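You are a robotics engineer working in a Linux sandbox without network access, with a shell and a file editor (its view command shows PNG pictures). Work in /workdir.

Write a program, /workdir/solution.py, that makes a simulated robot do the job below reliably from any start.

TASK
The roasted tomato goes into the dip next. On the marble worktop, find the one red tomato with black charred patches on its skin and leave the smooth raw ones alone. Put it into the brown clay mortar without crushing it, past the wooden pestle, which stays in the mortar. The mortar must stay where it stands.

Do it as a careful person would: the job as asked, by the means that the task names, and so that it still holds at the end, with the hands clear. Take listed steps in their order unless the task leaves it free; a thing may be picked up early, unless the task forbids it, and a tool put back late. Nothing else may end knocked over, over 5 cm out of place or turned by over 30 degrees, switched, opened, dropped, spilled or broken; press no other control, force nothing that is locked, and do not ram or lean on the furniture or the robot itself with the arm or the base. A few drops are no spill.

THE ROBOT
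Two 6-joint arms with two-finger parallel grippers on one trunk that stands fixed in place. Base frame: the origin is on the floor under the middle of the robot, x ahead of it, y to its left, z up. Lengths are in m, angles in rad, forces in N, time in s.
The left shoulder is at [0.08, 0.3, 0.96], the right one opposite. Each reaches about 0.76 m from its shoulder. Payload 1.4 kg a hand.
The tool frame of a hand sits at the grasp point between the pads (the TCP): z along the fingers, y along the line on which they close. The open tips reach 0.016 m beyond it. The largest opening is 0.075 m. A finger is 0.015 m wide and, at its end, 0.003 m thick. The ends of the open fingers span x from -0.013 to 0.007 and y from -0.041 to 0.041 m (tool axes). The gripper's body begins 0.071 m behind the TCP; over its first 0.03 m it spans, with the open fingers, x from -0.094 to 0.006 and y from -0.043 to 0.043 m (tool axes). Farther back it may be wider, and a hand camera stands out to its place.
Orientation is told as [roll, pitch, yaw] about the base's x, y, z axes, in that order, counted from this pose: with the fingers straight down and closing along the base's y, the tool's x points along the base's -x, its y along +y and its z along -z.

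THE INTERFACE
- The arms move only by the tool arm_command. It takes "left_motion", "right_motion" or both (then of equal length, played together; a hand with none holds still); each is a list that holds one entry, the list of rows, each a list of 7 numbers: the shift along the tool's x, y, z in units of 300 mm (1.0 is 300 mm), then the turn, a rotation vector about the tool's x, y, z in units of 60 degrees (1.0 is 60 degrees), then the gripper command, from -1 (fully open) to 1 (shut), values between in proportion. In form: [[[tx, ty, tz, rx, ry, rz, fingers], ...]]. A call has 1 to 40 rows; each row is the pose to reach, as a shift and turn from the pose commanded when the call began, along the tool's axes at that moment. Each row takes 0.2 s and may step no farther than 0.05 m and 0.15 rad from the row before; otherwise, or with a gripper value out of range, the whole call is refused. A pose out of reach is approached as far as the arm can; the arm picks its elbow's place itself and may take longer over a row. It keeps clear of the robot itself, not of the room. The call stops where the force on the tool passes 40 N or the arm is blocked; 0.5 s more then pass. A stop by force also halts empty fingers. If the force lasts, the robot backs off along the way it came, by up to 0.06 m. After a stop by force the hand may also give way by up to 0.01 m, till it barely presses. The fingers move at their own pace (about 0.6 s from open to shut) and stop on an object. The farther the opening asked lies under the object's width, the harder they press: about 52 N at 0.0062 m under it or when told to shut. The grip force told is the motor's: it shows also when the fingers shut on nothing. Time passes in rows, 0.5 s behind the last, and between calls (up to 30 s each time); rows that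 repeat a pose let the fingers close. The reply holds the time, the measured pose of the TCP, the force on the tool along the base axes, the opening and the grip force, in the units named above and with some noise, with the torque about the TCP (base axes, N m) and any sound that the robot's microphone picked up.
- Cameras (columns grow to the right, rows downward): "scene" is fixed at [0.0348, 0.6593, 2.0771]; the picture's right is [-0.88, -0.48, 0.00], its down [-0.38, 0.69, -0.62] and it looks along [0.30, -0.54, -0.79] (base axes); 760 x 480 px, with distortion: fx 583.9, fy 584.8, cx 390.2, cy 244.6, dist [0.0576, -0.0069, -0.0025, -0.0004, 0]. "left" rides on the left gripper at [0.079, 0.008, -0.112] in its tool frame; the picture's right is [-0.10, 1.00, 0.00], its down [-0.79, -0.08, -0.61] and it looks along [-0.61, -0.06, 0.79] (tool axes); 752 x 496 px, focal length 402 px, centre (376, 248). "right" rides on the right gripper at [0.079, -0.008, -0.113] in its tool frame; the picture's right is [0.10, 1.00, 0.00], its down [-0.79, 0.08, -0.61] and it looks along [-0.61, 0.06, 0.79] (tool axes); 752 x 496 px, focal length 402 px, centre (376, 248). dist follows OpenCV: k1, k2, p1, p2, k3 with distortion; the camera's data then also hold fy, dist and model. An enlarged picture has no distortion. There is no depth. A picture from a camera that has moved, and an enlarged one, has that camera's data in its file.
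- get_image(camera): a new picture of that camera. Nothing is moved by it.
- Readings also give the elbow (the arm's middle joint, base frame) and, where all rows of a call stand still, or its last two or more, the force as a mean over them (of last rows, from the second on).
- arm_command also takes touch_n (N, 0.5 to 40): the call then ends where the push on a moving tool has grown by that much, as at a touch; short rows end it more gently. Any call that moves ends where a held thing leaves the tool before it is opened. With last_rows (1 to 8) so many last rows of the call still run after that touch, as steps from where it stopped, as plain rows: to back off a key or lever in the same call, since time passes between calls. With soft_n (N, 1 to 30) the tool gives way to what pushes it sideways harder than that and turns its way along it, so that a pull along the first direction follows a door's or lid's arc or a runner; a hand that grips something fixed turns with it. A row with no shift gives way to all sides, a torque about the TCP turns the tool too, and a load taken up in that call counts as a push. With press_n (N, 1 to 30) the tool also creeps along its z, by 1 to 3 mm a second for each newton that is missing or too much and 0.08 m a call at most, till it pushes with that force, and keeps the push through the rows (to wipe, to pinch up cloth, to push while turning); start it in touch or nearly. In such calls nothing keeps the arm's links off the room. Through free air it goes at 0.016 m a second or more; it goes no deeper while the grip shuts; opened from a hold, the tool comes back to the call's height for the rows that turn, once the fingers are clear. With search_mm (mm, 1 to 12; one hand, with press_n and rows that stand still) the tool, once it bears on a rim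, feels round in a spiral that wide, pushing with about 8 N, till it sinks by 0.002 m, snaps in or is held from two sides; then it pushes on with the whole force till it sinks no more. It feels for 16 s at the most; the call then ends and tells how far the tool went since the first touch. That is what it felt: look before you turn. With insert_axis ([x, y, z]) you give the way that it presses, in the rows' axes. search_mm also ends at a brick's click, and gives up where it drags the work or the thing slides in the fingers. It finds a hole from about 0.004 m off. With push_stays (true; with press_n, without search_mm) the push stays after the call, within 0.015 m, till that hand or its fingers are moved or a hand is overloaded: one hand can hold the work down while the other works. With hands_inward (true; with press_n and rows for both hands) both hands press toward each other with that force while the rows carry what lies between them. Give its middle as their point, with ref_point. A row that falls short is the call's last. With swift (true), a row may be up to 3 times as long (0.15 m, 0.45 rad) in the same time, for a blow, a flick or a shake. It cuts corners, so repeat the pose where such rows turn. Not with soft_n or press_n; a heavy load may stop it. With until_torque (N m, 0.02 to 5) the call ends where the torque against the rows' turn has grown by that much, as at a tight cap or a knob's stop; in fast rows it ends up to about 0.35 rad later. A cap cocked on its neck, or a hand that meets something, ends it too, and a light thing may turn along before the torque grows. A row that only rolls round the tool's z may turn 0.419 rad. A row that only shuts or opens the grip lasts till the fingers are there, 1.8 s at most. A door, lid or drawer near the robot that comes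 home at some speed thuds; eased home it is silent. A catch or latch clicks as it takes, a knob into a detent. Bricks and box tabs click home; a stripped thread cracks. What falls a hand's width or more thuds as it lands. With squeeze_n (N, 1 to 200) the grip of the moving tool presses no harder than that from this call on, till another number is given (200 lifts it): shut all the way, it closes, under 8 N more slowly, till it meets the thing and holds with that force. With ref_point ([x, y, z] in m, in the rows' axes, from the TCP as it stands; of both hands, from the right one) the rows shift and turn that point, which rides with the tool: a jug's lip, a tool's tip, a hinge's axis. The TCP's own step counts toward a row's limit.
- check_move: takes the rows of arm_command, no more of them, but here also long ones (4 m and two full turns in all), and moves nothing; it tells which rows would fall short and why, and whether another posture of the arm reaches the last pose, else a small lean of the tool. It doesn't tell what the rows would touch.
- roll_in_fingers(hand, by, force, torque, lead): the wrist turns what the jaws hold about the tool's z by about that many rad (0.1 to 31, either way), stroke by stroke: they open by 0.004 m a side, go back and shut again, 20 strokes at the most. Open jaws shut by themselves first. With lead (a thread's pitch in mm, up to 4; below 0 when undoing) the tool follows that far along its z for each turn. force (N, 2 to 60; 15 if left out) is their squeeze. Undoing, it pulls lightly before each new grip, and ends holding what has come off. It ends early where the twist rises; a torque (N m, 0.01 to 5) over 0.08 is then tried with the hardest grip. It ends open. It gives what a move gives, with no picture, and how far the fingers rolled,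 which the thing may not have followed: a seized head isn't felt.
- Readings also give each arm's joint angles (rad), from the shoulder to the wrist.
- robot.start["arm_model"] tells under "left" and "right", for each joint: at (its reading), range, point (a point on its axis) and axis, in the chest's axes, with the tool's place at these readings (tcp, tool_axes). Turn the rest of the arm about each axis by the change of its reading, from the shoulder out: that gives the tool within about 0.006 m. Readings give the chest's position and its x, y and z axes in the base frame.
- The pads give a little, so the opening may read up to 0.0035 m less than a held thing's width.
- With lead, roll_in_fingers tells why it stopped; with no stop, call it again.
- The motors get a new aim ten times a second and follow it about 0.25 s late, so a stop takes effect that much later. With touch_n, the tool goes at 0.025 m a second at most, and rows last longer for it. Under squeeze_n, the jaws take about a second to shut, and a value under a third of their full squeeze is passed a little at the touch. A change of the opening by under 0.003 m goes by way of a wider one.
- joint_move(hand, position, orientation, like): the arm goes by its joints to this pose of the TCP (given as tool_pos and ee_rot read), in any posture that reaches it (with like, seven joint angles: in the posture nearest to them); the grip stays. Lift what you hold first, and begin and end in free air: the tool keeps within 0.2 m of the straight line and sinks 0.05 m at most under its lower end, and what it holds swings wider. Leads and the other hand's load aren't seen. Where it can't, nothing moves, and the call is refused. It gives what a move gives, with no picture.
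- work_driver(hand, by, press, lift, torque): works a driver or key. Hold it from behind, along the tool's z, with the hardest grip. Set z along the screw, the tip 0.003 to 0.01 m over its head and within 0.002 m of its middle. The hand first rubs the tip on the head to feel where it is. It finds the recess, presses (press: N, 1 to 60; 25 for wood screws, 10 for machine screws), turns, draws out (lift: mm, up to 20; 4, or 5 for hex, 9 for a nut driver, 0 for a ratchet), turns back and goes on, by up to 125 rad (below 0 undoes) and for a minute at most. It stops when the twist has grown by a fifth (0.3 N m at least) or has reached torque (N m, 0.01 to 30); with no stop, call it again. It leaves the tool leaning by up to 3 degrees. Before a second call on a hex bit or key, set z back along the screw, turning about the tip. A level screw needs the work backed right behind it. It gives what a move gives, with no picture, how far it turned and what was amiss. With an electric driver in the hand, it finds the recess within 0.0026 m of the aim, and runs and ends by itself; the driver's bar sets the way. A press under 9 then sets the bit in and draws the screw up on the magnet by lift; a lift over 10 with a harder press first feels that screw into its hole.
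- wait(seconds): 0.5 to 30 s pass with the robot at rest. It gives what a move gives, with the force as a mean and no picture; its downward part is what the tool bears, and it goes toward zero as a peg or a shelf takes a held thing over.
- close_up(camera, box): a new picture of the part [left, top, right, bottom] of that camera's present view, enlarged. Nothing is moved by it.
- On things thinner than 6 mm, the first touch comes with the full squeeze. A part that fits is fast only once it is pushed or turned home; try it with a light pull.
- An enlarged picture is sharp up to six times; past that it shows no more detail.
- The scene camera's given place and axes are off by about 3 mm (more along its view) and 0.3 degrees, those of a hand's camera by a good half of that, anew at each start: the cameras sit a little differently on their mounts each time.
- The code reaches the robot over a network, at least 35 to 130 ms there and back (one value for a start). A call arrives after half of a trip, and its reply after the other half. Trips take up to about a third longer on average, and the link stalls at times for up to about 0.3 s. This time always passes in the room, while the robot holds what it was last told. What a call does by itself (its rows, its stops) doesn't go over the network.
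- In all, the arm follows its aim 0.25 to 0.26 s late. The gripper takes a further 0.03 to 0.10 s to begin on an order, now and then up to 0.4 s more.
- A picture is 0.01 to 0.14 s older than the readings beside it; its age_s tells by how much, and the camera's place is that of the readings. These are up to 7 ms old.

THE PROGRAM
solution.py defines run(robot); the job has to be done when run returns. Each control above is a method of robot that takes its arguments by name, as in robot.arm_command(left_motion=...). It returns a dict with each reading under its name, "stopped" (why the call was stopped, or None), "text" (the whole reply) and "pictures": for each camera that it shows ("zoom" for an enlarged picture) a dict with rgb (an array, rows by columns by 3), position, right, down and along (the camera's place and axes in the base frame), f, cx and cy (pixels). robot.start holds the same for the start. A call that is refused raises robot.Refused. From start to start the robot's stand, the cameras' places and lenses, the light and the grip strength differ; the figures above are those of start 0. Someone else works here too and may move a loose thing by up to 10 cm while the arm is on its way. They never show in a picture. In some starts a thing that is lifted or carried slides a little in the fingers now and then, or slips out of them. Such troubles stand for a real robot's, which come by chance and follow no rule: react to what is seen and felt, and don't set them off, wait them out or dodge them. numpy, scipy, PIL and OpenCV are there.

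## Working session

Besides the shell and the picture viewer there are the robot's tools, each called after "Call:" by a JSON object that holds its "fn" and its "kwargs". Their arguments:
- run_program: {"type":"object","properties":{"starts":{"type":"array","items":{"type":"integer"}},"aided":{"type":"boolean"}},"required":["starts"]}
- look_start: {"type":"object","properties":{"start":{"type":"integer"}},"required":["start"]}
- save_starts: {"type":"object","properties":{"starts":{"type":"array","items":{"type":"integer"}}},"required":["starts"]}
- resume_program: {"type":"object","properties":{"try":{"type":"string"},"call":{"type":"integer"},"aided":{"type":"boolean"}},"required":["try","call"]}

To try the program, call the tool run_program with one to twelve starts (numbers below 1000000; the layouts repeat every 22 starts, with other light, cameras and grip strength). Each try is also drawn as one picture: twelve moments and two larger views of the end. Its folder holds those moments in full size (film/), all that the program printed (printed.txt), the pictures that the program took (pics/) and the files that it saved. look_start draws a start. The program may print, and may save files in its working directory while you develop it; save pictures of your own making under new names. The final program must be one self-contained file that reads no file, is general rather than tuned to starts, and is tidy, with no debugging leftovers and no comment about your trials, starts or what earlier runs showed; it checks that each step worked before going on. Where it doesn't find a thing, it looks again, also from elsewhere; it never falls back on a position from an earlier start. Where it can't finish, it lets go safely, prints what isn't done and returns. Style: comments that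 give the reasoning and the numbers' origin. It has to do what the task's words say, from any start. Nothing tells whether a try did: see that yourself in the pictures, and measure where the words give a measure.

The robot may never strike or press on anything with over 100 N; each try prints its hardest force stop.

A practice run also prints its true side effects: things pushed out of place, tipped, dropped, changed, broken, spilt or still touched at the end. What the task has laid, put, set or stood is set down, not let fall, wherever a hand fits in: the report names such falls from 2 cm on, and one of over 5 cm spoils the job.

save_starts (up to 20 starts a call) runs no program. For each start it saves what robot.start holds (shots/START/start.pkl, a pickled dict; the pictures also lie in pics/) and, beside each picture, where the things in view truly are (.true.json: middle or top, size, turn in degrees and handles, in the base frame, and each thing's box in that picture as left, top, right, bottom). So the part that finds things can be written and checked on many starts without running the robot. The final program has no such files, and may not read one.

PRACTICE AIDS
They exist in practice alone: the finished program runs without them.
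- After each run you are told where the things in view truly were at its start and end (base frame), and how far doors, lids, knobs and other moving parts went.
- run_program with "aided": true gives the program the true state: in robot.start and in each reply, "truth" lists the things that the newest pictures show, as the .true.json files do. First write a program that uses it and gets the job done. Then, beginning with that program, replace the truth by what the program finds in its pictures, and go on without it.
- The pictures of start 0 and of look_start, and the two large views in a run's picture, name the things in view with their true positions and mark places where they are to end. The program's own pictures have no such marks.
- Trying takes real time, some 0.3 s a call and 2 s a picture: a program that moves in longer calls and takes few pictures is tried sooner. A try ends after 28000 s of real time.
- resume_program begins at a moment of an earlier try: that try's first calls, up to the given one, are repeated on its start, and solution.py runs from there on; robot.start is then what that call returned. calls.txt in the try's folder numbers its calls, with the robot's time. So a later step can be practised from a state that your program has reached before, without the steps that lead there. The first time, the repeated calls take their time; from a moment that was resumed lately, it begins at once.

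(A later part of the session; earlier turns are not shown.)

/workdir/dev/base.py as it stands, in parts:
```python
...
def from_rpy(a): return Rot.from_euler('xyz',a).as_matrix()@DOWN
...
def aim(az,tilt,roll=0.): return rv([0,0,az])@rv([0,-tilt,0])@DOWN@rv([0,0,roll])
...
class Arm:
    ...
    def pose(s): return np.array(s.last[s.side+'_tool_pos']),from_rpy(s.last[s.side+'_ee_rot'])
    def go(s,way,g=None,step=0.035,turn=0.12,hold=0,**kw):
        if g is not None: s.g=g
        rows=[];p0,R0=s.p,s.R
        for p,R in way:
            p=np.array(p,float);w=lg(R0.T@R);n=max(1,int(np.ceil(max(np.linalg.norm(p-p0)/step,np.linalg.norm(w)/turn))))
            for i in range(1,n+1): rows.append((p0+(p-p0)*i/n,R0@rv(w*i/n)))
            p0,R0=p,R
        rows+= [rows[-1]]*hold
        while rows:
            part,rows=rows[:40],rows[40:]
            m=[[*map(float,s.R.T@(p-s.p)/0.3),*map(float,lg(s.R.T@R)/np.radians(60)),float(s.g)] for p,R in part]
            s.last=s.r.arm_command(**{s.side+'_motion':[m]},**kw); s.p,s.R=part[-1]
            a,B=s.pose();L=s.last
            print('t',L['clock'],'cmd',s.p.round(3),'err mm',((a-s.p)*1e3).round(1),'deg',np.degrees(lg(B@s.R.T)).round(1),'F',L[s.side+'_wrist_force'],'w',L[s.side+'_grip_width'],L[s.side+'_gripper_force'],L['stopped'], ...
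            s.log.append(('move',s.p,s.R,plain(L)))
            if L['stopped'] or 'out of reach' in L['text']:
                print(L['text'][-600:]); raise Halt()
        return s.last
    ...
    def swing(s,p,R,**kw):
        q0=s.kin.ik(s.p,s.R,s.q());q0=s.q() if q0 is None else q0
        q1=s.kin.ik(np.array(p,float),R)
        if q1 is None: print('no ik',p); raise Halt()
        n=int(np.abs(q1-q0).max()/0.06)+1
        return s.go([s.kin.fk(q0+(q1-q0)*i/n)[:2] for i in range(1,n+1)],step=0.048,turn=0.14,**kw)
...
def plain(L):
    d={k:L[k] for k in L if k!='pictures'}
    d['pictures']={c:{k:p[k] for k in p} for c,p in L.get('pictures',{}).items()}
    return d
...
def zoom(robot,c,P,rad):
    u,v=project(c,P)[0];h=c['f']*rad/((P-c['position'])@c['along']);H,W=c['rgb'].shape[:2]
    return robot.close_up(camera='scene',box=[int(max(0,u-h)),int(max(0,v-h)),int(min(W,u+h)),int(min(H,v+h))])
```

```bash
cd /workdir; cat > dev/e2.py <<'E'
def run(robot):
    log=[]
    try: job(robot,log)
    except Halt: pass
    pickle.dump(log,open('log.pkl','wb'))
def job(robot,log):
    A=Arm(robot,'right',log);c=robot.start['pictures']['scene']
    T={o['name']:np.array(o['centre']) for o in robot.start['truth']}
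    def keep(n,r):
        log.append((n,A.p,A.R,plain(r)))
        for o in r['truth']:
            if o['name'] in('roasted tomato','clay mortar','wooden pestle','side plate'):
                if o['name'] in T and np.linalg.norm(T[o['name']]-o['centre'])>0.0015: print('  *',n,o['name'],o['centre'],o['yaw'],o['tilt'])
                T[o['name']]=np.array(o['centre'])
        return r
    hand=lambda n: keep(n,robot.get_image(camera='right'))
    M=lambda: np.r_[T['clay mortar'][:2],0]
    azi=lambda p: np.arctan2(p[1]+0.3,p[0]-0.06)
    if A.p[2]<1: A.go([([0.3,-0.3,1.03],aim(0,0.15))])
    A.swing([0.27,-0.36,1.12],aim(-0.2,0.7))
    keep('zm',zoom(robot,c,M()+[0.02,0,1.04],0.17))
    keep('zt',zoom(robot,c,T['roasted tomato'],0.09))
    az=azi(M());h=np.array([np.cos(az),np.sin(az),0])
    def at(r,z,t): return M()+h*r+[0,0,z],aim(az,np.radians(t))
    far=M()[0]>0.55
    A.swing(*at(-0.15,1.13,45))
    A.swing(*at(-0.05,1.11,42 if far else 35),hold=1);hand('m0')
    A.swing(*at(-0.15,1.13,45))
    t=T['roasted tomato'];R=aim(azi(t),0.8)
    A.swing(t-R[:,2]*0.16+[0,0,0.06],R)
    A.swing(t-R[:,2]*0.09,R,hold=1);hand('t0')
    t=T['roasted tomato'];R=aim(azi(t),0.8)
    A.go([(t-R[:,2]*0.05,R)],hold=1);hand('t1')
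    t=T['roasted tomato']
    A.go([(t+[0,0,0.003]-(A.pose()[0]-A.p),R)],step=0.012,hold=1);hand('t2')
    A.go([(A.p,R)],g=1,hold=6,squeeze_n=6);hand('t3');keep('zg',zoom(robot,c,t,0.12))
    A.go([(A.p-R[:,2]*0.06,R)],step=0.015,hold=1);hand('t4')
    A.swing(t-R[:,2]*0.16+[0,0,0.06],R)
    az=azi(M());h=np.array([np.cos(az),np.sin(az),0])
    A.swing(*at(-0.15,1.12,45));hand('m1')
    A.swing(*at(-0.05,1.11,42 if far else 35),hold=1);hand('m2')
    A.go([at(-0.025,1.06,34 if far else 28)],step=0.012,hold=1);hand('m3')
    A.go([at(-0.02,1.005,27 if far else 22)],step=0.008,hold=1);hand('m4');keep('zi',zoom(robot,c,M()+[-0.02,0,1.06],0.14))
    w=A.last['right_grip_width']
    A.go([(A.p,A.R)],g=1-2*(w+0.01)/0.075,hold=3);keep('zo',zoom(robot,c,M()+[-0.02,0,1.06],0.14))
    A.go([at(-0.025,1.06,34 if far else 28),at(-0.05,1.11,42 if far else 35)],step=0.012);hand('m5')
    A.swing(*at(-0.2,1.13,45));keep('ze',zoom(robot,c,M()+[0,0,1.02],0.13))
E
sed -i "s/print('t',L\['clock'\],'cmd',s.p.round(3),'err mm',((a-s.p)\*1e3).round(1),'deg',np.degrees(lg(B@s.R.T)).round(1),'F',L\[s.side+'_wrist_force'\],'w',L\[s.side+'_grip_width'\],L\[s.side+'_gripper_force'\],L\['stopped'\],list(L\['pictures'\]))/print(s.p.round(3),((a-s.p)*1e3).round().astype(int),np.round(L[s.side+'_wrist_force']).astype(int),L[s.side+'_grip_width'],L[s.side+'_gripper_force'])/" dev/base.py; cat dev/base.py dev/e2.py > solution.py
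```

```text
(no output)
```

Call:
{"fn": "run_program", "kwargs": {"starts": [4,6,8], "aided": true}}

```text
start 4: the program ran to its end; ended at 44 s after 35 calls; force stops 0; side effects: none; picture: runs/005_start4/film.png
truly, at the start (base frame, m): roasted tomato middle [0.5, 0.009, 0.925], turned -90.0 degrees; clay mortar middle [0.52, -0.25, 0.981], turned -90.0 degrees; spring onion slice middle [0.501, -0.27, 0.951], turned 153.0 degrees; roasted shallot piece middle [0.505, -0.275, 0.937], turned -6.0 degrees; spring onion slice middle [0.486, -0.236, 0.948], turned -168.0 degrees; kitchen scale tare button middle [0.634, 0.31, 0.919], slid to -0.0 (shut 0.0, open 0.002); roasted shallot piece middle [0.526, -0.283, 0.931], turned -16.0 degrees; spring onion slice middle [0.531, -0.283, 0.937], turned -93.0 degrees; roasted shallot piece middle [0.485, -0.217, 0.951], turned 48.0 degrees; spring onion slice middle [0.528, -0.272, 0.938], turned -105.0 degrees; roasted shallot piece middle [0.498, -0.218, 0.944], turned 56.0 degrees; roasted shallot piece middle [0.546, -0.276, 0.935], turned -5.0 degrees; side plate middle [0.5, 0.01, 0.91], turned -90.0 degrees; top drawer middle [0.547, -0.45, 0.779], slid to 0.0 (shut 0.0, open 0.475); wooden pestle middle [0.579, -0.223, 1.058], turned -168.0 degrees; kitchen scale middle [0.72, 0.365, 0.909], turned -90.0 degrees
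truly, at the end (base frame, m): roasted tomato middle [0.483, -0.258, 0.976], turned -125.0 degrees; clay mortar middle [0.52, -0.25, 0.981], turned -90.0 degrees; roasted shallot piece middle [0.505, -0.274, 0.937], turned -5.0 degrees; wooden pestle middle [0.579, -0.223, 1.058], turned -168.0 degrees; spring onion slice middle [0.528, -0.272, 0.938], turned -105.0 degrees; spring onion slice middle [0.53, -0.283, 0.937], turned -92.0 degrees; roasted shallot piece middle [0.526, -0.283, 0.931], turned -16.0 degrees; roasted shallot piece middle [0.532, -0.291, 0.934], turned 12.0 degrees; roasted garlic clove middle [0.53, -0.267, 0.928], turned 43.0 degrees; roasted shallot piece middle [0.546, -0.276, 0.935], turned -5.0 degrees; kitchen scale tare button middle [0.634, 0.31, 0.919], slid to -0.0 (shut 0.0, open 0.002); side plate middle [0.5, 0.01, 0.91], turned -90.0 degrees; kitchen scale middle [0.72, 0.365, 0.909], turned -90.0 degrees; tongs middle [0.736, 0.235, 0.915], turned 2.0 degrees; top drawer middle [0.547, -0.45, 0.779], slid to 0.0 (shut 0.0, open 0.475)
truly, parts that move: kitchen scale tare button slides from 0 (shut) to 2 (open) mm: -0 at the start, -0 to -0 on the way, -0 at the end; top drawer slides from 0 (shut) to 475 (open) mm: 0 at the start, 0 to 0 on the way, 0 at the end
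[ 0.27 -0.36  1.12] [-1 -1  1] [ 0 -2  3] 0.0751 0.1
[ 0.371 -0.266  1.13 ] [-3  0 -2] [-3 -1 -5] 0.0751 0.2
[ 0.47  -0.255  1.11 ] [ 0 -1  1] [-8 -2 -8] 0.0751 0.1
[ 0.371 -0.266  1.13 ] [ 0  0 -1] [ 0 -1  0] 0.0751 0.0
[ 0.406 -0.057  1.096] [-4 -2 -2] [-2 -2 -1] 0.0751 0.1
[ 0.447 -0.028  0.988] [0 0 5] [ 0 -1  2] 0.0751 0.0
  * t0 roasted tomato [0.529, 0.017, 0.925] -93.0 0
[ 0.499 -0.003  0.96 ] [-3 -1  1] [-6 -3 -1] 0.0751 0.0
[0.532 0.018 0.927] [-2 -1  5] [-7 -4 -1] 0.0751 0.0
[0.532 0.018 0.927] [-1  0  5] [-4 -1 -1] 0.0493 10.4
  * t3 roasted tomato [0.533, 0.012, 0.925] -96.0 0
[ 0.496 -0.006  0.969] [ 1  2 -7] [4 3 0] 0.0493 10.7
  * t4 roasted tomato [0.499, -0.01, 0.954] -96.0 1
[ 0.434 -0.047  1.096] [  0   1 -11] [-1  0 -4] 0.0493 9.9
[ 0.371 -0.266  1.12 ] [ 2  2 -1] [3 1 3] 0.0493 10.4
  * m1 roasted tomato [0.373, -0.264, 1.114] -124.0 1
[ 0.47  -0.255  1.11 ] [-2  0 -2] [-4 -1 -4] 0.0493 10.4
  * m2 roasted tomato [0.469, -0.256, 1.105] -123.0 11
[ 0.495 -0.253  1.06 ] [-2  0  0] [-2  0 -2] 0.0493 10.5
  * m3 roasted tomato [0.494, -0.254, 1.058] -123.0 18
[ 0.5   -0.252  1.005] [-4  0  4] [-3  0  0] 0.0493 9.9
  * m4 roasted tomato [0.497, -0.254, 1.008] -122.0 24
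[ 0.5   -0.252  1.005] [-4  0  4] [-4 -1 -1] 0.0592 0.0
  * zo roasted tomato [0.483, -0.258, 0.976] -125.0 2
[ 0.47  -0.255  1.11 ] [ 2  0 -3] [3 1 3] 0.0592 0.0
[ 0.321 -0.272  1.13 ] [1 0 0] [2 1 4] 0.0592 0.1

start 6: the program ran to its end; ended at 43 s after 36 calls; force stops 0; side effects: roasted tomato was let fall 3 cm into its place; picture: runs/005_start6/film.png
truly, at the start (base frame, m): roasted tomato middle [0.55, 0.059, 0.925], turned -90.0 degrees; clay mortar middle [0.57, -0.2, 0.981], turned -90.0 degrees; roasted shallot piece middle [0.535, -0.203, 0.937], turned -31.0 degrees; roasted shallot piece middle [0.523, -0.182, 0.953], turned -108.0 degrees; spring onion slice middle [0.54, -0.213, 0.945], turned -137.0 degrees; spring onion slice middle [0.536, -0.186, 0.948], turned -168.0 degrees; roasted shallot piece middle [0.555, -0.225, 0.937], turned -6.0 degrees; roasted chilli middle [0.551, -0.21, 0.932], turned -61.0 degrees; spring onion slice middle [0.551, -0.22, 0.951], turned 153.0 degrees; roasted garlic clove middle [0.544, -0.19, 0.939], turned -131.0 degrees; roasted shallot piece middle [0.563, -0.238, 0.933], turned -101.0 degrees; roasted shallot piece middle [0.535, -0.167, 0.951], turned 48.0 degrees; roasted chilli middle [0.56, -0.204, 0.927], turned -7.0 degrees; roasted shallot piece middle [0.548, -0.168, 0.944], turned 56.0 degrees; roasted shallot piece middle [0.576, -0.233, 0.931], turned -16.0 degrees; spring onion slice middle [0.581, -0.233, 0.937], turned -93.0 degrees
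truly, at the end (base frame, m): roasted tomato middle [0.535, -0.211, 0.971], turned -102.0 degrees; clay mortar middle [0.57, -0.2, 0.981], turned -90.0 degrees; spring onion slice middle [0.551, -0.237, 0.945], turned 93.0 degrees; roasted shallot piece middle [0.548, -0.168, 0.943], turned 56.0 degrees; roasted shallot piece middle [0.557, -0.226, 0.936], turned -5.0 degrees; wooden pestle middle [0.629, -0.173, 1.058], turned -167.0 degrees; roasted shallot piece middle [0.563, -0.238, 0.933], turned -102.0 degrees; spring onion slice middle [0.578, -0.221, 0.938], turned -108.0 degrees; spring onion slice middle [0.579, -0.233, 0.936], turned -80.0 degrees; roasted shallot piece middle [0.576, -0.234, 0.931], turned -11.0 degrees; roasted shallot piece middle [0.582, -0.241, 0.934], turned 12.0 degrees; roasted garlic clove middle [0.58, -0.217, 0.928], turned 43.0 degrees; roasted shallot piece middle [0.596, -0.226, 0.935], turned -5.0 degrees; side plate middle [0.55, 0.06, 0.91], turned -90.0 degrees; kitchen scale tare button middle [0.684, 0.36, 0.919], slid to -0.0 (shut 0.0, open 0.002); left cupboard door middle [0.399, 0.199, 0.51], turned to 0.0 degrees (shut 0.0, open 108.0)
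truly, parts that move: kitchen scale tare button slides from 0 (shut) to 2 (open) mm: -0 at the start, -0 to -0 on the way, -0 at the end; left cupboard door turns from 0 (shut) to 108 (open) degrees: 0 at the start, 0 to 0 on the way, 0 at the end
[ 0.3  -0.3   1.03] [ 1  1 -4] [ 0 -1 -3] 0.0749 0.1
[ 0.27 -0.36  1.12] [ 1  1 -1] [1 0 3] 0.0749 0.0
[ 0.423 -0.229  1.13 ] [-4 -1 -3] [-5 -3 -6] 0.0749 0.0
[ 0.521 -0.21   1.11 ] [-2  0  2] [-7 -1 -6] 0.0749 0.1
[ 0.423 -0.229  1.13 ] [0 0 0] [ 2 -1  4] 0.0749 0.0
[ 0.457 -0.009  1.096] [-2 -4 -2] [-5 -3 -4] 0.0749 0.0
[0.498 0.021 0.988] [ 0 -1  8] [2 2 2] 0.0749 0.0
  * t0 roasted tomato [0.555, 0.089, 0.925] -86.0 0
[0.527 0.067 0.96 ] [ 1 -3  4] [-6 -5 -1] 0.0749 0.1
[0.554 0.092 0.924] [ 1 -1  5] [-8 -5 -2] 0.0749 0.0
[0.554 0.092 0.924] [ 1 -1  5] [-2 -2  0] 0.05 5.6
[0.52  0.065 0.966] [ 2 -1 -9] [4 4 0] 0.0504 5.8
  * t4 roasted tomato [0.521, 0.064, 0.953] -86.0 1
[0.465 0.018 1.096] [  2   0 -11] [ 0 -1 -4] 0.0504 5.6
[ 0.423 -0.229  1.12 ] [ 1  0 -2] [4 2 3] 0.0504 5.6
  * m1 roasted tomato [0.42, -0.229, 1.115] -113.0 2
[ 0.521 -0.21   1.11 ] [-2  1 -1] [-6 -1 -4] 0.0504 5.7
  * m2 roasted tomato [0.516, -0.21, 1.107] -113.0 4
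[ 0.545 -0.205  1.06 ] [-3  0  0] [-6  0 -2] 0.0504 5.8
  * m3 roasted tomato [0.539, -0.204, 1.059] -112.0 12
[ 0.55  -0.204  1.005] [-2  1  2] [-2  0  0] 0.05 5.5
  * m4 roasted tomato [0.545, -0.203, 1.005] -111.0 19
[ 0.55  -0.204  1.005] [-2  1  2] [-2  0 -1] 0.0601 0.1
  * zo roasted tomato [0.535, -0.211, 0.971] -102.0 15
[ 0.521 -0.21   1.11 ] [ 2  1 -5] [ 0  0 -1] 0.0601 0.0
[ 0.374 -0.238  1.13 ] [3 0 2] [4 1 4] 0.0601 0.1

start 8: the program ran to its end; ended at 43 s after 35 calls; force stops 0; side effects: none; picture: runs/005_start8/film.png
truly, at the start (base frame, m): roasted tomato middle [0.5, 0.059, 0.925], turned -90.0 degrees; clay mortar middle [0.52, -0.2, 0.981], turned -90.0 degrees; side plate middle [0.5, 0.06, 0.91], turned -90.0 degrees; kitchen scale tare button middle [0.634, 0.36, 0.919], slid to -0.0 (shut 0.0, open 0.002); spring onion slice middle [0.49, -0.213, 0.945], turned -137.0 degrees; spring onion slice middle [0.501, -0.22, 0.951], turned 153.0 degrees; roasted shallot piece middle [0.505, -0.225, 0.937], turned -6.0 degrees; roasted shallot piece middle [0.485, -0.203, 0.937], turned -31.0 degrees; roasted shallot piece middle [0.473, -0.182, 0.953], turned -108.0 degrees; roasted chilli middle [0.501, -0.21, 0.932], turned -61.0 degrees; spring onion slice middle [0.486, -0.186, 0.948], turned -168.0 degrees; roasted shallot piece middle [0.526, -0.233, 0.931], turned -16.0 degrees; spring onion slice middle [0.531, -0.233, 0.937], turned -93.0 degrees; roasted garlic clove middle [0.494, -0.19, 0.939], turned -131.0 degrees; spring onion slice middle [0.528, -0.222, 0.938], turned -105.0 degrees; roasted shallot piece middle [0.485, -0.167, 0.951], turned 48.0 degrees
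truly, at the end (base frame, m): roasted tomato middle [0.484, -0.21, 0.976], turned -119.0 degrees; clay mortar middle [0.52, -0.2, 0.981], turned -90.0 degrees; roasted shallot piece middle [0.473, -0.182, 0.952], turned -108.0 degrees; roasted shallot piece middle [0.485, -0.167, 0.951], turned 47.0 degrees; roasted shallot piece middle [0.506, -0.223, 0.937], turned -4.0 degrees; roasted shallot piece middle [0.498, -0.168, 0.944], turned 56.0 degrees; roasted shallot piece middle [0.513, -0.238, 0.933], turned -101.0 degrees; wooden pestle middle [0.579, -0.173, 1.058], turned -168.0 degrees; spring onion slice middle [0.528, -0.222, 0.938], turned -105.0 degrees; spring onion slice middle [0.53, -0.233, 0.937], turned -90.0 degrees; roasted shallot piece middle [0.525, -0.233, 0.93], turned -13.0 degrees; roasted shallot piece middle [0.532, -0.24, 0.934], turned 12.0 degrees; roasted garlic clove middle [0.53, -0.217, 0.928], turned 43.0 degrees; roasted shallot piece middle [0.546, -0.226, 0.935], turned -5.0 degrees; side plate middle [0.501, 0.06, 0.91], turned -89.0 degrees; kitchen scale tare button middle [0.634, 0.36, 0.919], slid to -0.0 (shut 0.0, open 0.002)
truly, parts that move: kitchen scale tare button slides from 0 (shut) to 2 (open) mm: -0 at the start, -0 to -0 on the way, -0 at the end
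[ 0.27 -0.36  1.12] [-3 -1  0] [ 0 -1  3] 0.075 0.1
[ 0.373 -0.232  1.13 ] [-3 -1 -3] [-3 -2 -4] 0.075 0.1
[ 0.471 -0.211  1.11 ] [-1  0  1] [-5 -2 -4] 0.075 0.0
[ 0.373 -0.232  1.13 ] [ 0  0 -2] [2 1 4] 0.075 0.1
[ 0.411 -0.014  1.096] [-1 -2 -1] [-6 -5 -6] 0.075 0.2
[0.45  0.018 0.988] [ 0 -1  7] [-1  0  1] 0.075 0.1
[0.472 0.036 0.96 ] [-3 -4  0] [-5 -3 -1] 0.075 0.0
[0.503 0.063 0.928] [-1 -3  9] [-5 -4  1] 0.075 0.1
  * t2 roasted tomato [0.502, 0.059, 0.925] -94.0 0
[0.503 0.063 0.928] [ 1 -1  9] [-3 -1  0] 0.0482 8.6
  * t3 roasted tomato [0.509, 0.05, 0.925] -98.0 0
[0.469 0.036 0.97 ] [ 2 -1 -7] [4 3 0] 0.0482 9.0
  * t4 roasted tomato [0.475, 0.024, 0.951] -98.0 2
[ 0.411 -0.014  1.096] [  1   0 -11] [ 0  0 -4] 0.0482 9.2
[ 0.373 -0.232  1.12 ] [ 1  4 -2] [4 1 4] 0.0482 8.0
  * m1 roasted tomato [0.376, -0.229, 1.111] -124.0 2
[ 0.471 -0.211  1.11 ] [-2  0 -1] [-4 -1 -4] 0.0482 8.7
  * m2 roasted tomato [0.469, -0.213, 1.104] -124.0 11
[ 0.496 -0.205  1.06 ] [-2  1  0] [-4  0 -3] 0.0482 7.9
  * m3 roasted tomato [0.494, -0.208, 1.056] -124.0 18
[ 0.5   -0.204  1.005] [-2  0  5] [0 0 1] 0.0482 8.9
  * m4 roasted tomato [0.498, -0.207, 1.007] -123.0 24
[ 0.5   -0.204  1.005] [-2  1  3] [1 1 2] 0.0583 0.0
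  * zo roasted tomato [0.484, -0.21, 0.976] -119.0 5
[ 0.471 -0.211  1.11 ] [ 1  0 -3] [2 1 0] 0.0583 0.0
[ 0.324 -0.242  1.13 ] [0 1 0] [1 0 0] 0.0583 0.0
```

```bash
cd /workdir/dev; cat > show.py <<'E'
import sys,pickle,cv2,numpy as np
run,cols,sc=sys.argv[1],int(sys.argv[2]),float(sys.argv[3]);names=sys.argv[4:]
L={l[0]:l[3] for l in pickle.load(open(f'/workdir/runs/{run}/log.pkl','rb'))}
ims=[]
for n in names:
    im=np.zeros((496,760,3),np.uint8);a=list(L[n]['pictures'].values())[0]['rgb'][:,:,::-1];im[:a.shape[0],:a.shape[1]]=a
    im=cv2.resize(im,None,fx=sc,fy=sc,interpolation=cv2.INTER_AREA);cv2.putText(im,n,(5,15),0,.6,(255,0,0),2);ims.append(im)
while len(ims)%cols: ims.append(ims[0]*0)
cv2.imwrite('/workdir/view/a.png',np.vstack([np.hstack(ims[i:i+cols]) for i in range(0,len(ims),cols)]))
E
python3 show.py 005_start8 3 0.7 zm m0 t0 t1 t2 t3 m1 m2 m3 m4 zi ze
```

```text
(no output)
```

View /workdir/view/a.png

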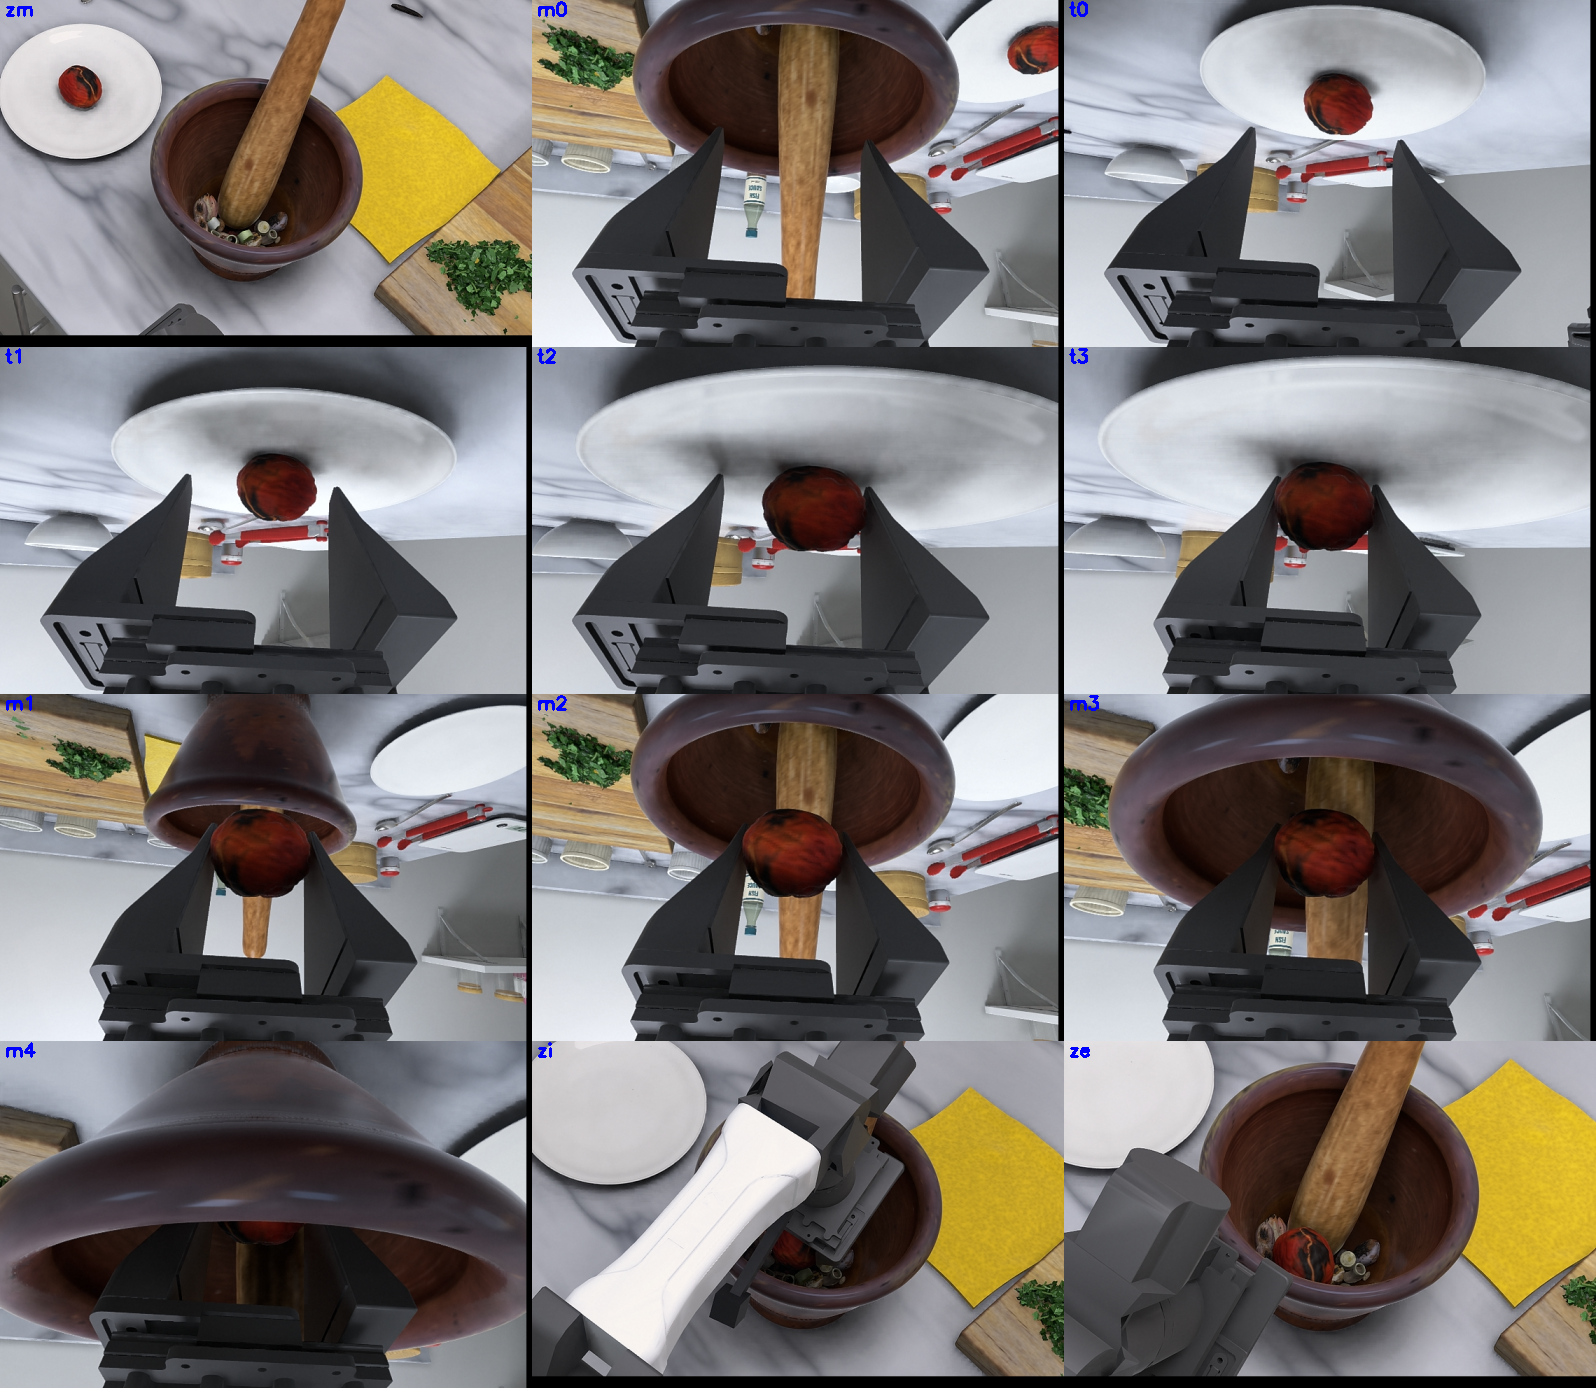

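```bash
cd /workdir; python3 - <<'E'
s=open('dev/e2.py').read()
s=s.replace("A.go([at(-0.02,1.005,27 if far else 22)],step=0.008,hold=1);hand('m4')","A.go([at(-0.02,1.025,29 if far else 24)],step=0.008,hold=1);hand('m3b');p,R=at(-0.025,0.982,23 if far else 19);A.go([(p+[0,-0.006,0],R)],step=0.006,hold=1);hand('m4')")
s=s.replace("A.swing(*at(-0.2,1.13,45));keep('ze'","A.swing(*at(-0.2,1.13,45));A.swing([0.27,-0.36,1.12],aim(-0.2,0.7));keep('ze'")
s=s.replace("    keep('zm',","    keep('s',robot.get_image(camera='scene'));keep('zm',")
s+='''
import builtins
def print(*a):
    with open('out.txt','a') as f: builtins.print(*a,file=f)
'''
open('dev/e2.py','w').write(s)
E
cat dev/base.py dev/e2.py > solution.py
```

```text
(no output)
```

Call:
{"fn": "run_program", "kwargs": {"starts": [0,2,9,12,14,25,29,38], "aided": true}}

```text
start 0: the program ran to its end; ended at 49 s after 40 calls; force stops 0; side effects: none; picture: runs/006_start0/film.png
truly, at the start (base frame, m): roasted tomato middle [0.55, 0.059, 0.925], turned -90.0 degrees; clay mortar middle [0.57, -0.2, 0.981], turned -90.0 degrees; top drawer middle [0.597, -0.4, 0.779], slid to 0.0 (shut 0.0, open 0.475); side plate middle [0.55, 0.06, 0.91], turned -90.0 degrees; wooden pestle middle [0.629, -0.173, 1.058], turned -168.0 degrees; kitchen scale tare button middle [0.684, 0.36, 0.919], slid to -0.0 (shut 0.0, open 0.002); second drawer middle [0.597, -0.4, 0.635], slid to 0.0 (shut 0.0, open 0.475); left cupboard door middle [0.399, 0.199, 0.51], turned to 0.0 degrees (shut 0.0, open 108.0)
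truly, at the end (base frame, m): roasted tomato middle [0.534, -0.21, 0.977], turned -125.0 degrees; clay mortar middle [0.57, -0.2, 0.981], turned -90.0 degrees; side plate middle [0.55, 0.06, 0.91], turned -90.0 degrees; spring onion slice middle [0.58, -0.233, 0.937], turned -92.0 degrees; roasted shallot piece middle [0.582, -0.241, 0.934], turned 13.0 degrees; kitchen scale tare button middle [0.684, 0.36, 0.919], slid to -0.0 (shut 0.0, open 0.002); left cupboard door middle [0.399, 0.199, 0.51], turned to 0.0 degrees (shut 0.0, open 108.0); wooden pestle middle [0.629, -0.173, 1.058], turned -167.0 degrees
truly, parts that move: top drawer slides from 0 (shut) to 475 (open) mm: 0 at the start, 0 to 0 on the way, 0 at the end; kitchen scale tare button slides from 0 (shut) to 2 (open) mm: -0 at the start, -0 to -0 on the way, -0 at the end; second drawer slides from 0 (shut) to 475 (open) mm: 0 at the start, 0 to 0 on the way, 0 at the end; left cupboard door turns from 0 (shut) to 108 (open) degrees: 0 at the start, 0 to 0 on the way, 0 at the end

start 2: the program ran to its end; ended at 48 s after 39 calls; force stops 0; side effects: none; picture: runs/006_start2/film.png
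truly, at the start (base frame, m): roasted tomato middle [0.5, 0.059, 0.925], turned -90.0 degrees; clay mortar middle [0.52, -0.2, 0.981], turned -90.0 degrees; side plate middle [0.5, 0.06, 0.91], turned -90.0 degrees; kitchen scale tare button middle [0.634, 0.36, 0.919], slid to -0.0 (shut 0.0, open 0.002); top drawer middle [0.547, -0.4, 0.779], slid to 0.0 (shut 0.0, open 0.475); tongs middle [0.736, 0.285, 0.915], turned 2.0 degrees; wooden pestle middle [0.579, -0.173, 1.058], turned -168.0 degrees; kitchen scale middle [0.72, 0.415, 0.909], turned -90.0 degrees
truly, at the end (base frame, m): roasted tomato middle [0.485, -0.213, 0.974], turned -113.0 degrees; clay mortar middle [0.52, -0.2, 0.981], turned -90.0 degrees; side plate middle [0.5, 0.06, 0.91], turned -90.0 degrees; roasted shallot piece middle [0.532, -0.24, 0.934], turned 12.0 degrees; spring onion slice middle [0.53, -0.233, 0.936], turned -91.0 degrees; spring onion slice middle [0.528, -0.221, 0.938], turned -106.0 degrees; kitchen scale tare button middle [0.634, 0.36, 0.919], slid to -0.0 (shut 0.0, open 0.002); wooden pestle middle [0.579, -0.173, 1.058], turned -168.0 degrees; tongs middle [0.736, 0.285, 0.915], turned 2.0 degrees; top drawer middle [0.547, -0.4, 0.779], slid to 0.0 (shut 0.0, open 0.475); kitchen scale middle [0.72, 0.415, 0.909], turned -90.0 degrees
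truly, parts that move: kitchen scale tare button slides from 0 (shut) to 2 (open) mm: -0 at the start, -0 to -0 on the way, -0 at the end; top drawer slides from 0 (shut) to 475 (open) mm: 0 at the start, 0 to 0 on the way, 0 at the end; second drawer slides from 0 (shut) to 475 (open) mm: 0 at the start, 0 to 0 on the way, 0 at the end

start 9: the program ran to its end; ended at 48 s after 40 calls; force stops 0; side effects: none; picture: runs/006_start9/film.png
truly, at the start (base frame, m): roasted tomato middle [0.55, 0.059, 0.925], turned -90.0 degrees; clay mortar middle [0.57, -0.2, 0.981], turned -90.0 degrees; top drawer middle [0.597, -0.4, 0.779], slid to 0.0 (shut 0.0, open 0.475); side plate middle [0.55, 0.06, 0.91], turned -90.0 degrees; wooden pestle middle [0.629, -0.173, 1.058], turned -168.0 degrees; kitchen scale tare button middle [0.684, 0.36, 0.919], slid to -0.0 (shut 0.0, open 0.002); second drawer middle [0.597, -0.4, 0.635], slid to 0.0 (shut 0.0, open 0.475); left cupboard door middle [0.399, 0.199, 0.51], turned to 0.0 degrees (shut 0.0, open 108.0)
truly, at the end (base frame, m): roasted tomato middle [0.534, -0.211, 0.976], turned -123.0 degrees; clay mortar middle [0.57, -0.2, 0.981], turned -90.0 degrees; side plate middle [0.55, 0.06, 0.91], turned -90.0 degrees; kitchen scale tare button middle [0.684, 0.36, 0.919], slid to -0.0 (shut 0.0, open 0.002); left cupboard door middle [0.399, 0.199, 0.51], turned to 0.0 degrees (shut 0.0, open 108.0); wooden pestle middle [0.629, -0.173, 1.058], turned -167.0 degrees
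truly, parts that move: top drawer slides from 0 (shut) to 475 (open) mm: 0 at the start, 0 to 0 on the way, 0 at the end; kitchen scale tare button slides from 0 (shut) to 2 (open) mm: -0 at the start, -0 to -0 on the way, -0 at the end; second drawer slides from 0 (shut) to 475 (open) mm: 0 at the start, 0 to 0 on the way, 0 at the end; left cupboard door turns from 0 (shut) to 108 (open) degrees: 0 at the start, 0 to 0 on the way, 0 at the end

start 12: the program ran to its end; ended at 46 s after 39 calls; force stops 0; side effects: none; picture: runs/006_start12/film.png
truly, at the start (base frame, m): roasted tomato middle [0.5, 0.009, 0.925], turned -90.0 degrees; clay mortar middle [0.52, -0.25, 0.981], turned -90.0 degrees; side plate middle [0.5, 0.01, 0.91], turned -90.0 degrees; top drawer middle [0.547, -0.45, 0.779], slid to 0.0 (shut 0.0, open 0.475); wooden pestle middle [0.579, -0.223, 1.058], turned -168.0 degrees; tongs middle [0.736, 0.235, 0.915], turned 2.0 degrees
truly, at the end (base frame, m): roasted tomato middle [0.484, -0.262, 0.975], turned -121.0 degrees; clay mortar middle [0.52, -0.25, 0.981], turned -90.0 degrees; wooden pestle middle [0.579, -0.223, 1.058], turned -168.0 degrees; side plate middle [0.503, 0.011, 0.91], turned -95.0 degrees; tongs middle [0.736, 0.235, 0.915], turned 2.0 degrees
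truly, parts that move: top drawer slides from 0 (shut) to 475 (open) mm: 0 at the start, 0 to 0 on the way, 0 at the end; second drawer slides from 0 (shut) to 475 (open) mm: 0 at the start, 0 to 0 on the way, 0 at the end

start 14: the program ran to its end; ended at 47 s after 39 calls; force stops 0; side effects: none; picture: runs/006_start14/film.png
truly, at the start (base frame, m): roasted tomato middle [0.5, 0.059, 0.925], turned -90.0 degrees; clay mortar middle [0.52, -0.2, 0.981], turned -90.0 degrees; side plate middle [0.5, 0.06, 0.91], turned -90.0 degrees; kitchen scale tare button middle [0.634, 0.36, 0.919], slid to -0.0 (shut 0.0, open 0.002); top drawer middle [0.547, -0.4, 0.779], slid to 0.0 (shut 0.0, open 0.475); tongs middle [0.736, 0.285, 0.915], turned 2.0 degrees; wooden pestle middle [0.579, -0.173, 1.058], turned -168.0 degrees; kitchen scale middle [0.72, 0.415, 0.909], turned -90.0 degrees
truly, at the end (base frame, m): roasted tomato middle [0.484, -0.212, 0.974], turned -115.0 degrees; clay mortar middle [0.52, -0.2, 0.981], turned -90.0 degrees; side plate middle [0.5, 0.06, 0.91], turned -90.0 degrees; kitchen scale tare button middle [0.634, 0.36, 0.919], slid to -0.0 (shut 0.0, open 0.002); wooden pestle middle [0.579, -0.173, 1.058], turned -167.0 degrees; tongs middle [0.736, 0.285, 0.915], turned 2.0 degrees; top drawer middle [0.547, -0.4, 0.779], slid to 0.0 (shut 0.0, open 0.475); kitchen scale middle [0.72, 0.415, 0.909], turned -90.0 degrees
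truly, parts that move: kitchen scale tare button slides from 0 (shut) to 2 (open) mm: -0 at the start, -0 to -0 on the way, -0 at the end; top drawer slides from 0 (shut) to 475 (open) mm: 0 at the start, 0 to 0 on the way, 0 at the end; second drawer slides from 0 (shut) to 475 (open) mm: 0 at the start, 0 to 0 on the way, 0 at the end

start 25: the program ran to its end; ended at 47 s after 40 calls; force stops 0; side effects: none; picture: runs/006_start25/film.png
truly, at the start (base frame, m): roasted tomato middle [0.55, 0.059, 0.925], turned -90.0 degrees; clay mortar middle [0.57, -0.2, 0.981], turned -90.0 degrees; top drawer middle [0.597, -0.4, 0.779], slid to 0.0 (shut 0.0, open 0.475); side plate middle [0.55, 0.06, 0.91], turned -90.0 degrees; wooden pestle middle [0.629, -0.173, 1.058], turned -168.0 degrees; kitchen scale tare button middle [0.684, 0.36, 0.919], slid to -0.0 (shut 0.0, open 0.002); second drawer middle [0.597, -0.4, 0.635], slid to 0.0 (shut 0.0, open 0.475); left cupboard door middle [0.399, 0.199, 0.51], turned to 0.0 degrees (shut 0.0, open 108.0)
truly, at the end (base frame, m): clay mortar middle [0.57, -0.2, 0.981], turned -90.0 degrees; side plate middle [0.55, 0.06, 0.91], turned -90.0 degrees; kitchen scale tare button middle [0.684, 0.36, 0.919], slid to -0.0 (shut 0.0, open 0.002); left cupboard door middle [0.399, 0.199, 0.51], turned to 0.0 degrees (shut 0.0, open 108.0); wooden pestle middle [0.629, -0.173, 1.058], turned -167.0 degrees
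truly, parts that move: top drawer slides from 0 (shut) to 475 (open) mm: 0 at the start, 0 to 0 on the way, 0 at the end; kitchen scale tare button slides from 0 (shut) to 2 (open) mm: -0 at the start, -0 to -0 on the way, -0 at the end; second drawer slides from 0 (shut) to 475 (open) mm: 0 at the start, 0 to 0 on the way, 0 at the end; left cupboard door turns from 0 (shut) to 108 (open) degrees: 0 at the start, 0 to 0 on the way, 0 at the end

start 29: the program ran to its end; ended at 46 s after 39 calls; force stops 0; side effects: none; picture: runs/006_start29/film.png
truly, at the start (base frame, m): roasted tomato middle [0.5, 0.009, 0.925], turned -90.0 degrees; clay mortar middle [0.52, -0.25, 0.981], turned -90.0 degrees; side plate middle [0.5, 0.01, 0.91], turned -90.0 degrees; top drawer middle [0.547, -0.45, 0.779], slid to 0.0 (shut 0.0, open 0.475); wooden pestle middle [0.579, -0.223, 1.058], turned -168.0 degrees; tongs middle [0.736, 0.235, 0.915], turned 2.0 degrees
truly, at the end (base frame, m): roasted tomato middle [0.484, -0.26, 0.976], turned -121.0 degrees; clay mortar middle [0.52, -0.25, 0.981], turned -90.0 degrees; wooden pestle middle [0.579, -0.223, 1.058], turned -167.0 degrees; side plate middle [0.501, 0.01, 0.91], turned -90.0 degrees; tongs middle [0.736, 0.235, 0.915], turned 2.0 degrees
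truly, parts that move: top drawer slides from 0 (shut) to 475 (open) mm: 0 at the start, 0 to 0 on the way, 0 at the end; kitchen scale tare button slides from 0 (shut) to 2 (open) mm: -0 at the start, -0 to -0 on the way, -0 at the end; second drawer slides from 0 (shut) to 475 (open) mm: 0 at the start, 0 to 0 on the way, 0 at the end

start 38: the program ran to its end; ended at 22 s after 16 calls; force stops 0; side effects: none; picture: runs/006_start38/film.png
truly, at the start (base frame, m): roasted tomato middle [0.5, 0.059, 0.925], turned -90.0 degrees; clay mortar middle [0.52, -0.2, 0.981], turned -90.0 degrees; top drawer middle [0.547, -0.4, 0.779], slid to 0.0 (shut 0.0, open 0.475); kitchen scale tare button middle [0.634, 0.36, 0.919], slid to -0.0 (shut 0.0, open 0.002)
truly, at the end (base frame, m): roasted tomato middle [0.491, 0.067, 0.925], turned -95.0 degrees; clay mortar middle [0.52, -0.2, 0.981], turned -90.0 degrees; side plate middle [0.5, 0.06, 0.91], turned -90.0 degrees; spoon middle [0.69, 0.175, 0.909], turned -2.0 degrees; wooden pestle middle [0.579, -0.173, 1.058], turned -168.0 degrees; tongs middle [0.736, 0.285, 0.915], turned 2.0 degrees; kitchen scale tare button middle [0.634, 0.36, 0.919], slid to -0.0 (shut 0.0, open 0.002); yellow cloth middle [0.717, -0.248, 0.903], its own corners [[0.624, -0.155, 0.903], [0.618, -0.332, 0.903], [0.805, -0.338, 0.906], [0.81, -0.162, 0.903]], 100% lying open; kitchen scale middle [0.72, 0.415, 0.909], turned -90.0 degrees; dip bowl middle [0.93, 0.02, 0.927], turned -90.0 degrees
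truly, parts that move: top drawer slides from 0 (shut) to 475 (open) mm: 0 at the start, 0 to 0 on the way, 0 at the end; kitchen scale tare button slides from 0 (shut) to 2 (open) mm: -0 at the start, -0 to -0 on the way, -0 at the end
```

```bash
cd /workdir; tail -8 runs/006_start38/out.txt | cut -c1-300; cd dev; python3 - <<'E'
from base import *
np.set_printoptions(suppress=True,precision=0,linewidth=200)
for s in (0,2,9,12,14,25,29,38):
    L=pickle.load(open(f'../runs/006_start{s}/log.pkl','rb'));o=f'{s}:'
    for n,p,R,r in L:
        if n=='move': pm,Rm=np.array(r['right_tool_pos']),from_rpy(r['right_ee_rot']);last=r
        else:
            t=[x for x in r['truth'] if x['name']=='roasted tomato']
            if t and n in('t0',): o+=f" t0{t[0]['centre']}"
            if t and n in('t2','t3','m1','m2','m3','m3b','m4','zi'): o+=f" {n}{(t[0]['centre']-pm)@Rm*1000}"
            if n=='m4': o+=f" z={pm[2]} F{last['right_wrist_force']} w{last['right_grip_width']} g{last['right_gripper_force']}"
    print(o.replace('.]',']').replace('. ',' '),L[-1][3]['stopped'])
E
python3 show.py 006_start25 3 0.7 zm m3 m3b m4 zi ze
```

```text
right_grip_width: 0.0169
right_gripper_force: 0.2
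right_joint angles: [0.682, 0.646, 0.0, 1.325, 0.335, 1.564, -0.002]
right_elbow: [0.1991, -0.1871, 1.1711]
right joints allow a turn about the tool's z of: [2.094, -2.094]
chest position: [-0.0, 0.0001, 0.9599]
chest axes: [[1.0, 0.0, 0.0], [0.0, 1.0, 0.0], [0.0, 0.0, 1.0]]
stopped in row 5 (right hand): the held thing left the tool; the commanded pose is now the measured one
0: t0[0.55, 0.059, 0.925] t2[2 2 2] t3[5 2 2] m1[ 5  1 -1] m2[ 5  2 -1] m3[6 2 1] m3b[7 2 1] m4[7 2 2] z=0.9886 F[-6.0, -1.1, -1.3] w0.0494 g4.2 zi[7 2 2] None
2: t0[0.5, 0.059, 0.925] t2[ 3 -0  2] t3[ 7 -0  0] m1[ 5  1 -2] m2[ 4  0 -1] m3[ 4 -0 -2] m3b[ 5  0 -2] m4[ 4 -0 -1] z=0.9845 F[4.7, 1.2, 2.6] w0.0487 g7.9 zi[ 4 -0 -1] None
9: t0[0.55, 0.059, 0.925] t2[5 0 2] t3[ 6 -2  1] m1[4 2 0] m2[4 1 0] m3[4 0 1] m3b[ 4 -0  2] m4[5 0 1] z=0.985 F[-3.1, 1.5, -1.6] w0.0504 g2.6 zi[5 0 1] None
12: t0[0.472, 0.021, 0.925] t2[ 3 -1 10] t3[ 4 -7  8] m1[-0  0  8] m2[-3 -1  7] m3[-4 -0  7] m3b[-4 -1  6] m4[-4 -1  5] z=0.9891 F[-2.1, 0.5, 2.1] w0.0489 g7.8 zi[-4 -1  5] None
14: t0[0.5, 0.059, 0.925] t2[ 3 -1  3] t3[5 1 2] m1[1 3 1] m2[2 1 1] m3[1 0 2] m3b[ 1 -0  1] m4[1 1 1] z=0.9862 F[-0.6, 0.4, 1.8] w0.0504 g7.0 zi[1 1 1] None
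25: t0[0.55, 0.059, 0.925] t2[ 3 -1  4] t3[6 7 2] m1[7 4 1] m2[8 4 3] m3[11  3  5] m3b[12  2  6] m4[13  2  8] z=0.9882 F[-6.4, -0.6, -1.9] w0.0455 g8.0 zi[13  2  8] None
29: t0[0.5, 0.009, 0.925] t2[7 0 6] t3[  9 -10   4] m1[ 6 -3  5] m2[ 4 -3  4] m3[ 3 -3  3] m3b[ 2 -4  2] m4[ 1 -2  1] z=0.9899 F[-1.8, 0.2, 3.2] w0.0493 g3.9 zi[ 1 -2  1] None
38: t0[0.5, 0.059, 0.925] t2[3 1 4] stopped in row 5 (right hand): the held thing left the tool; the commanded pose is now the measured one
```

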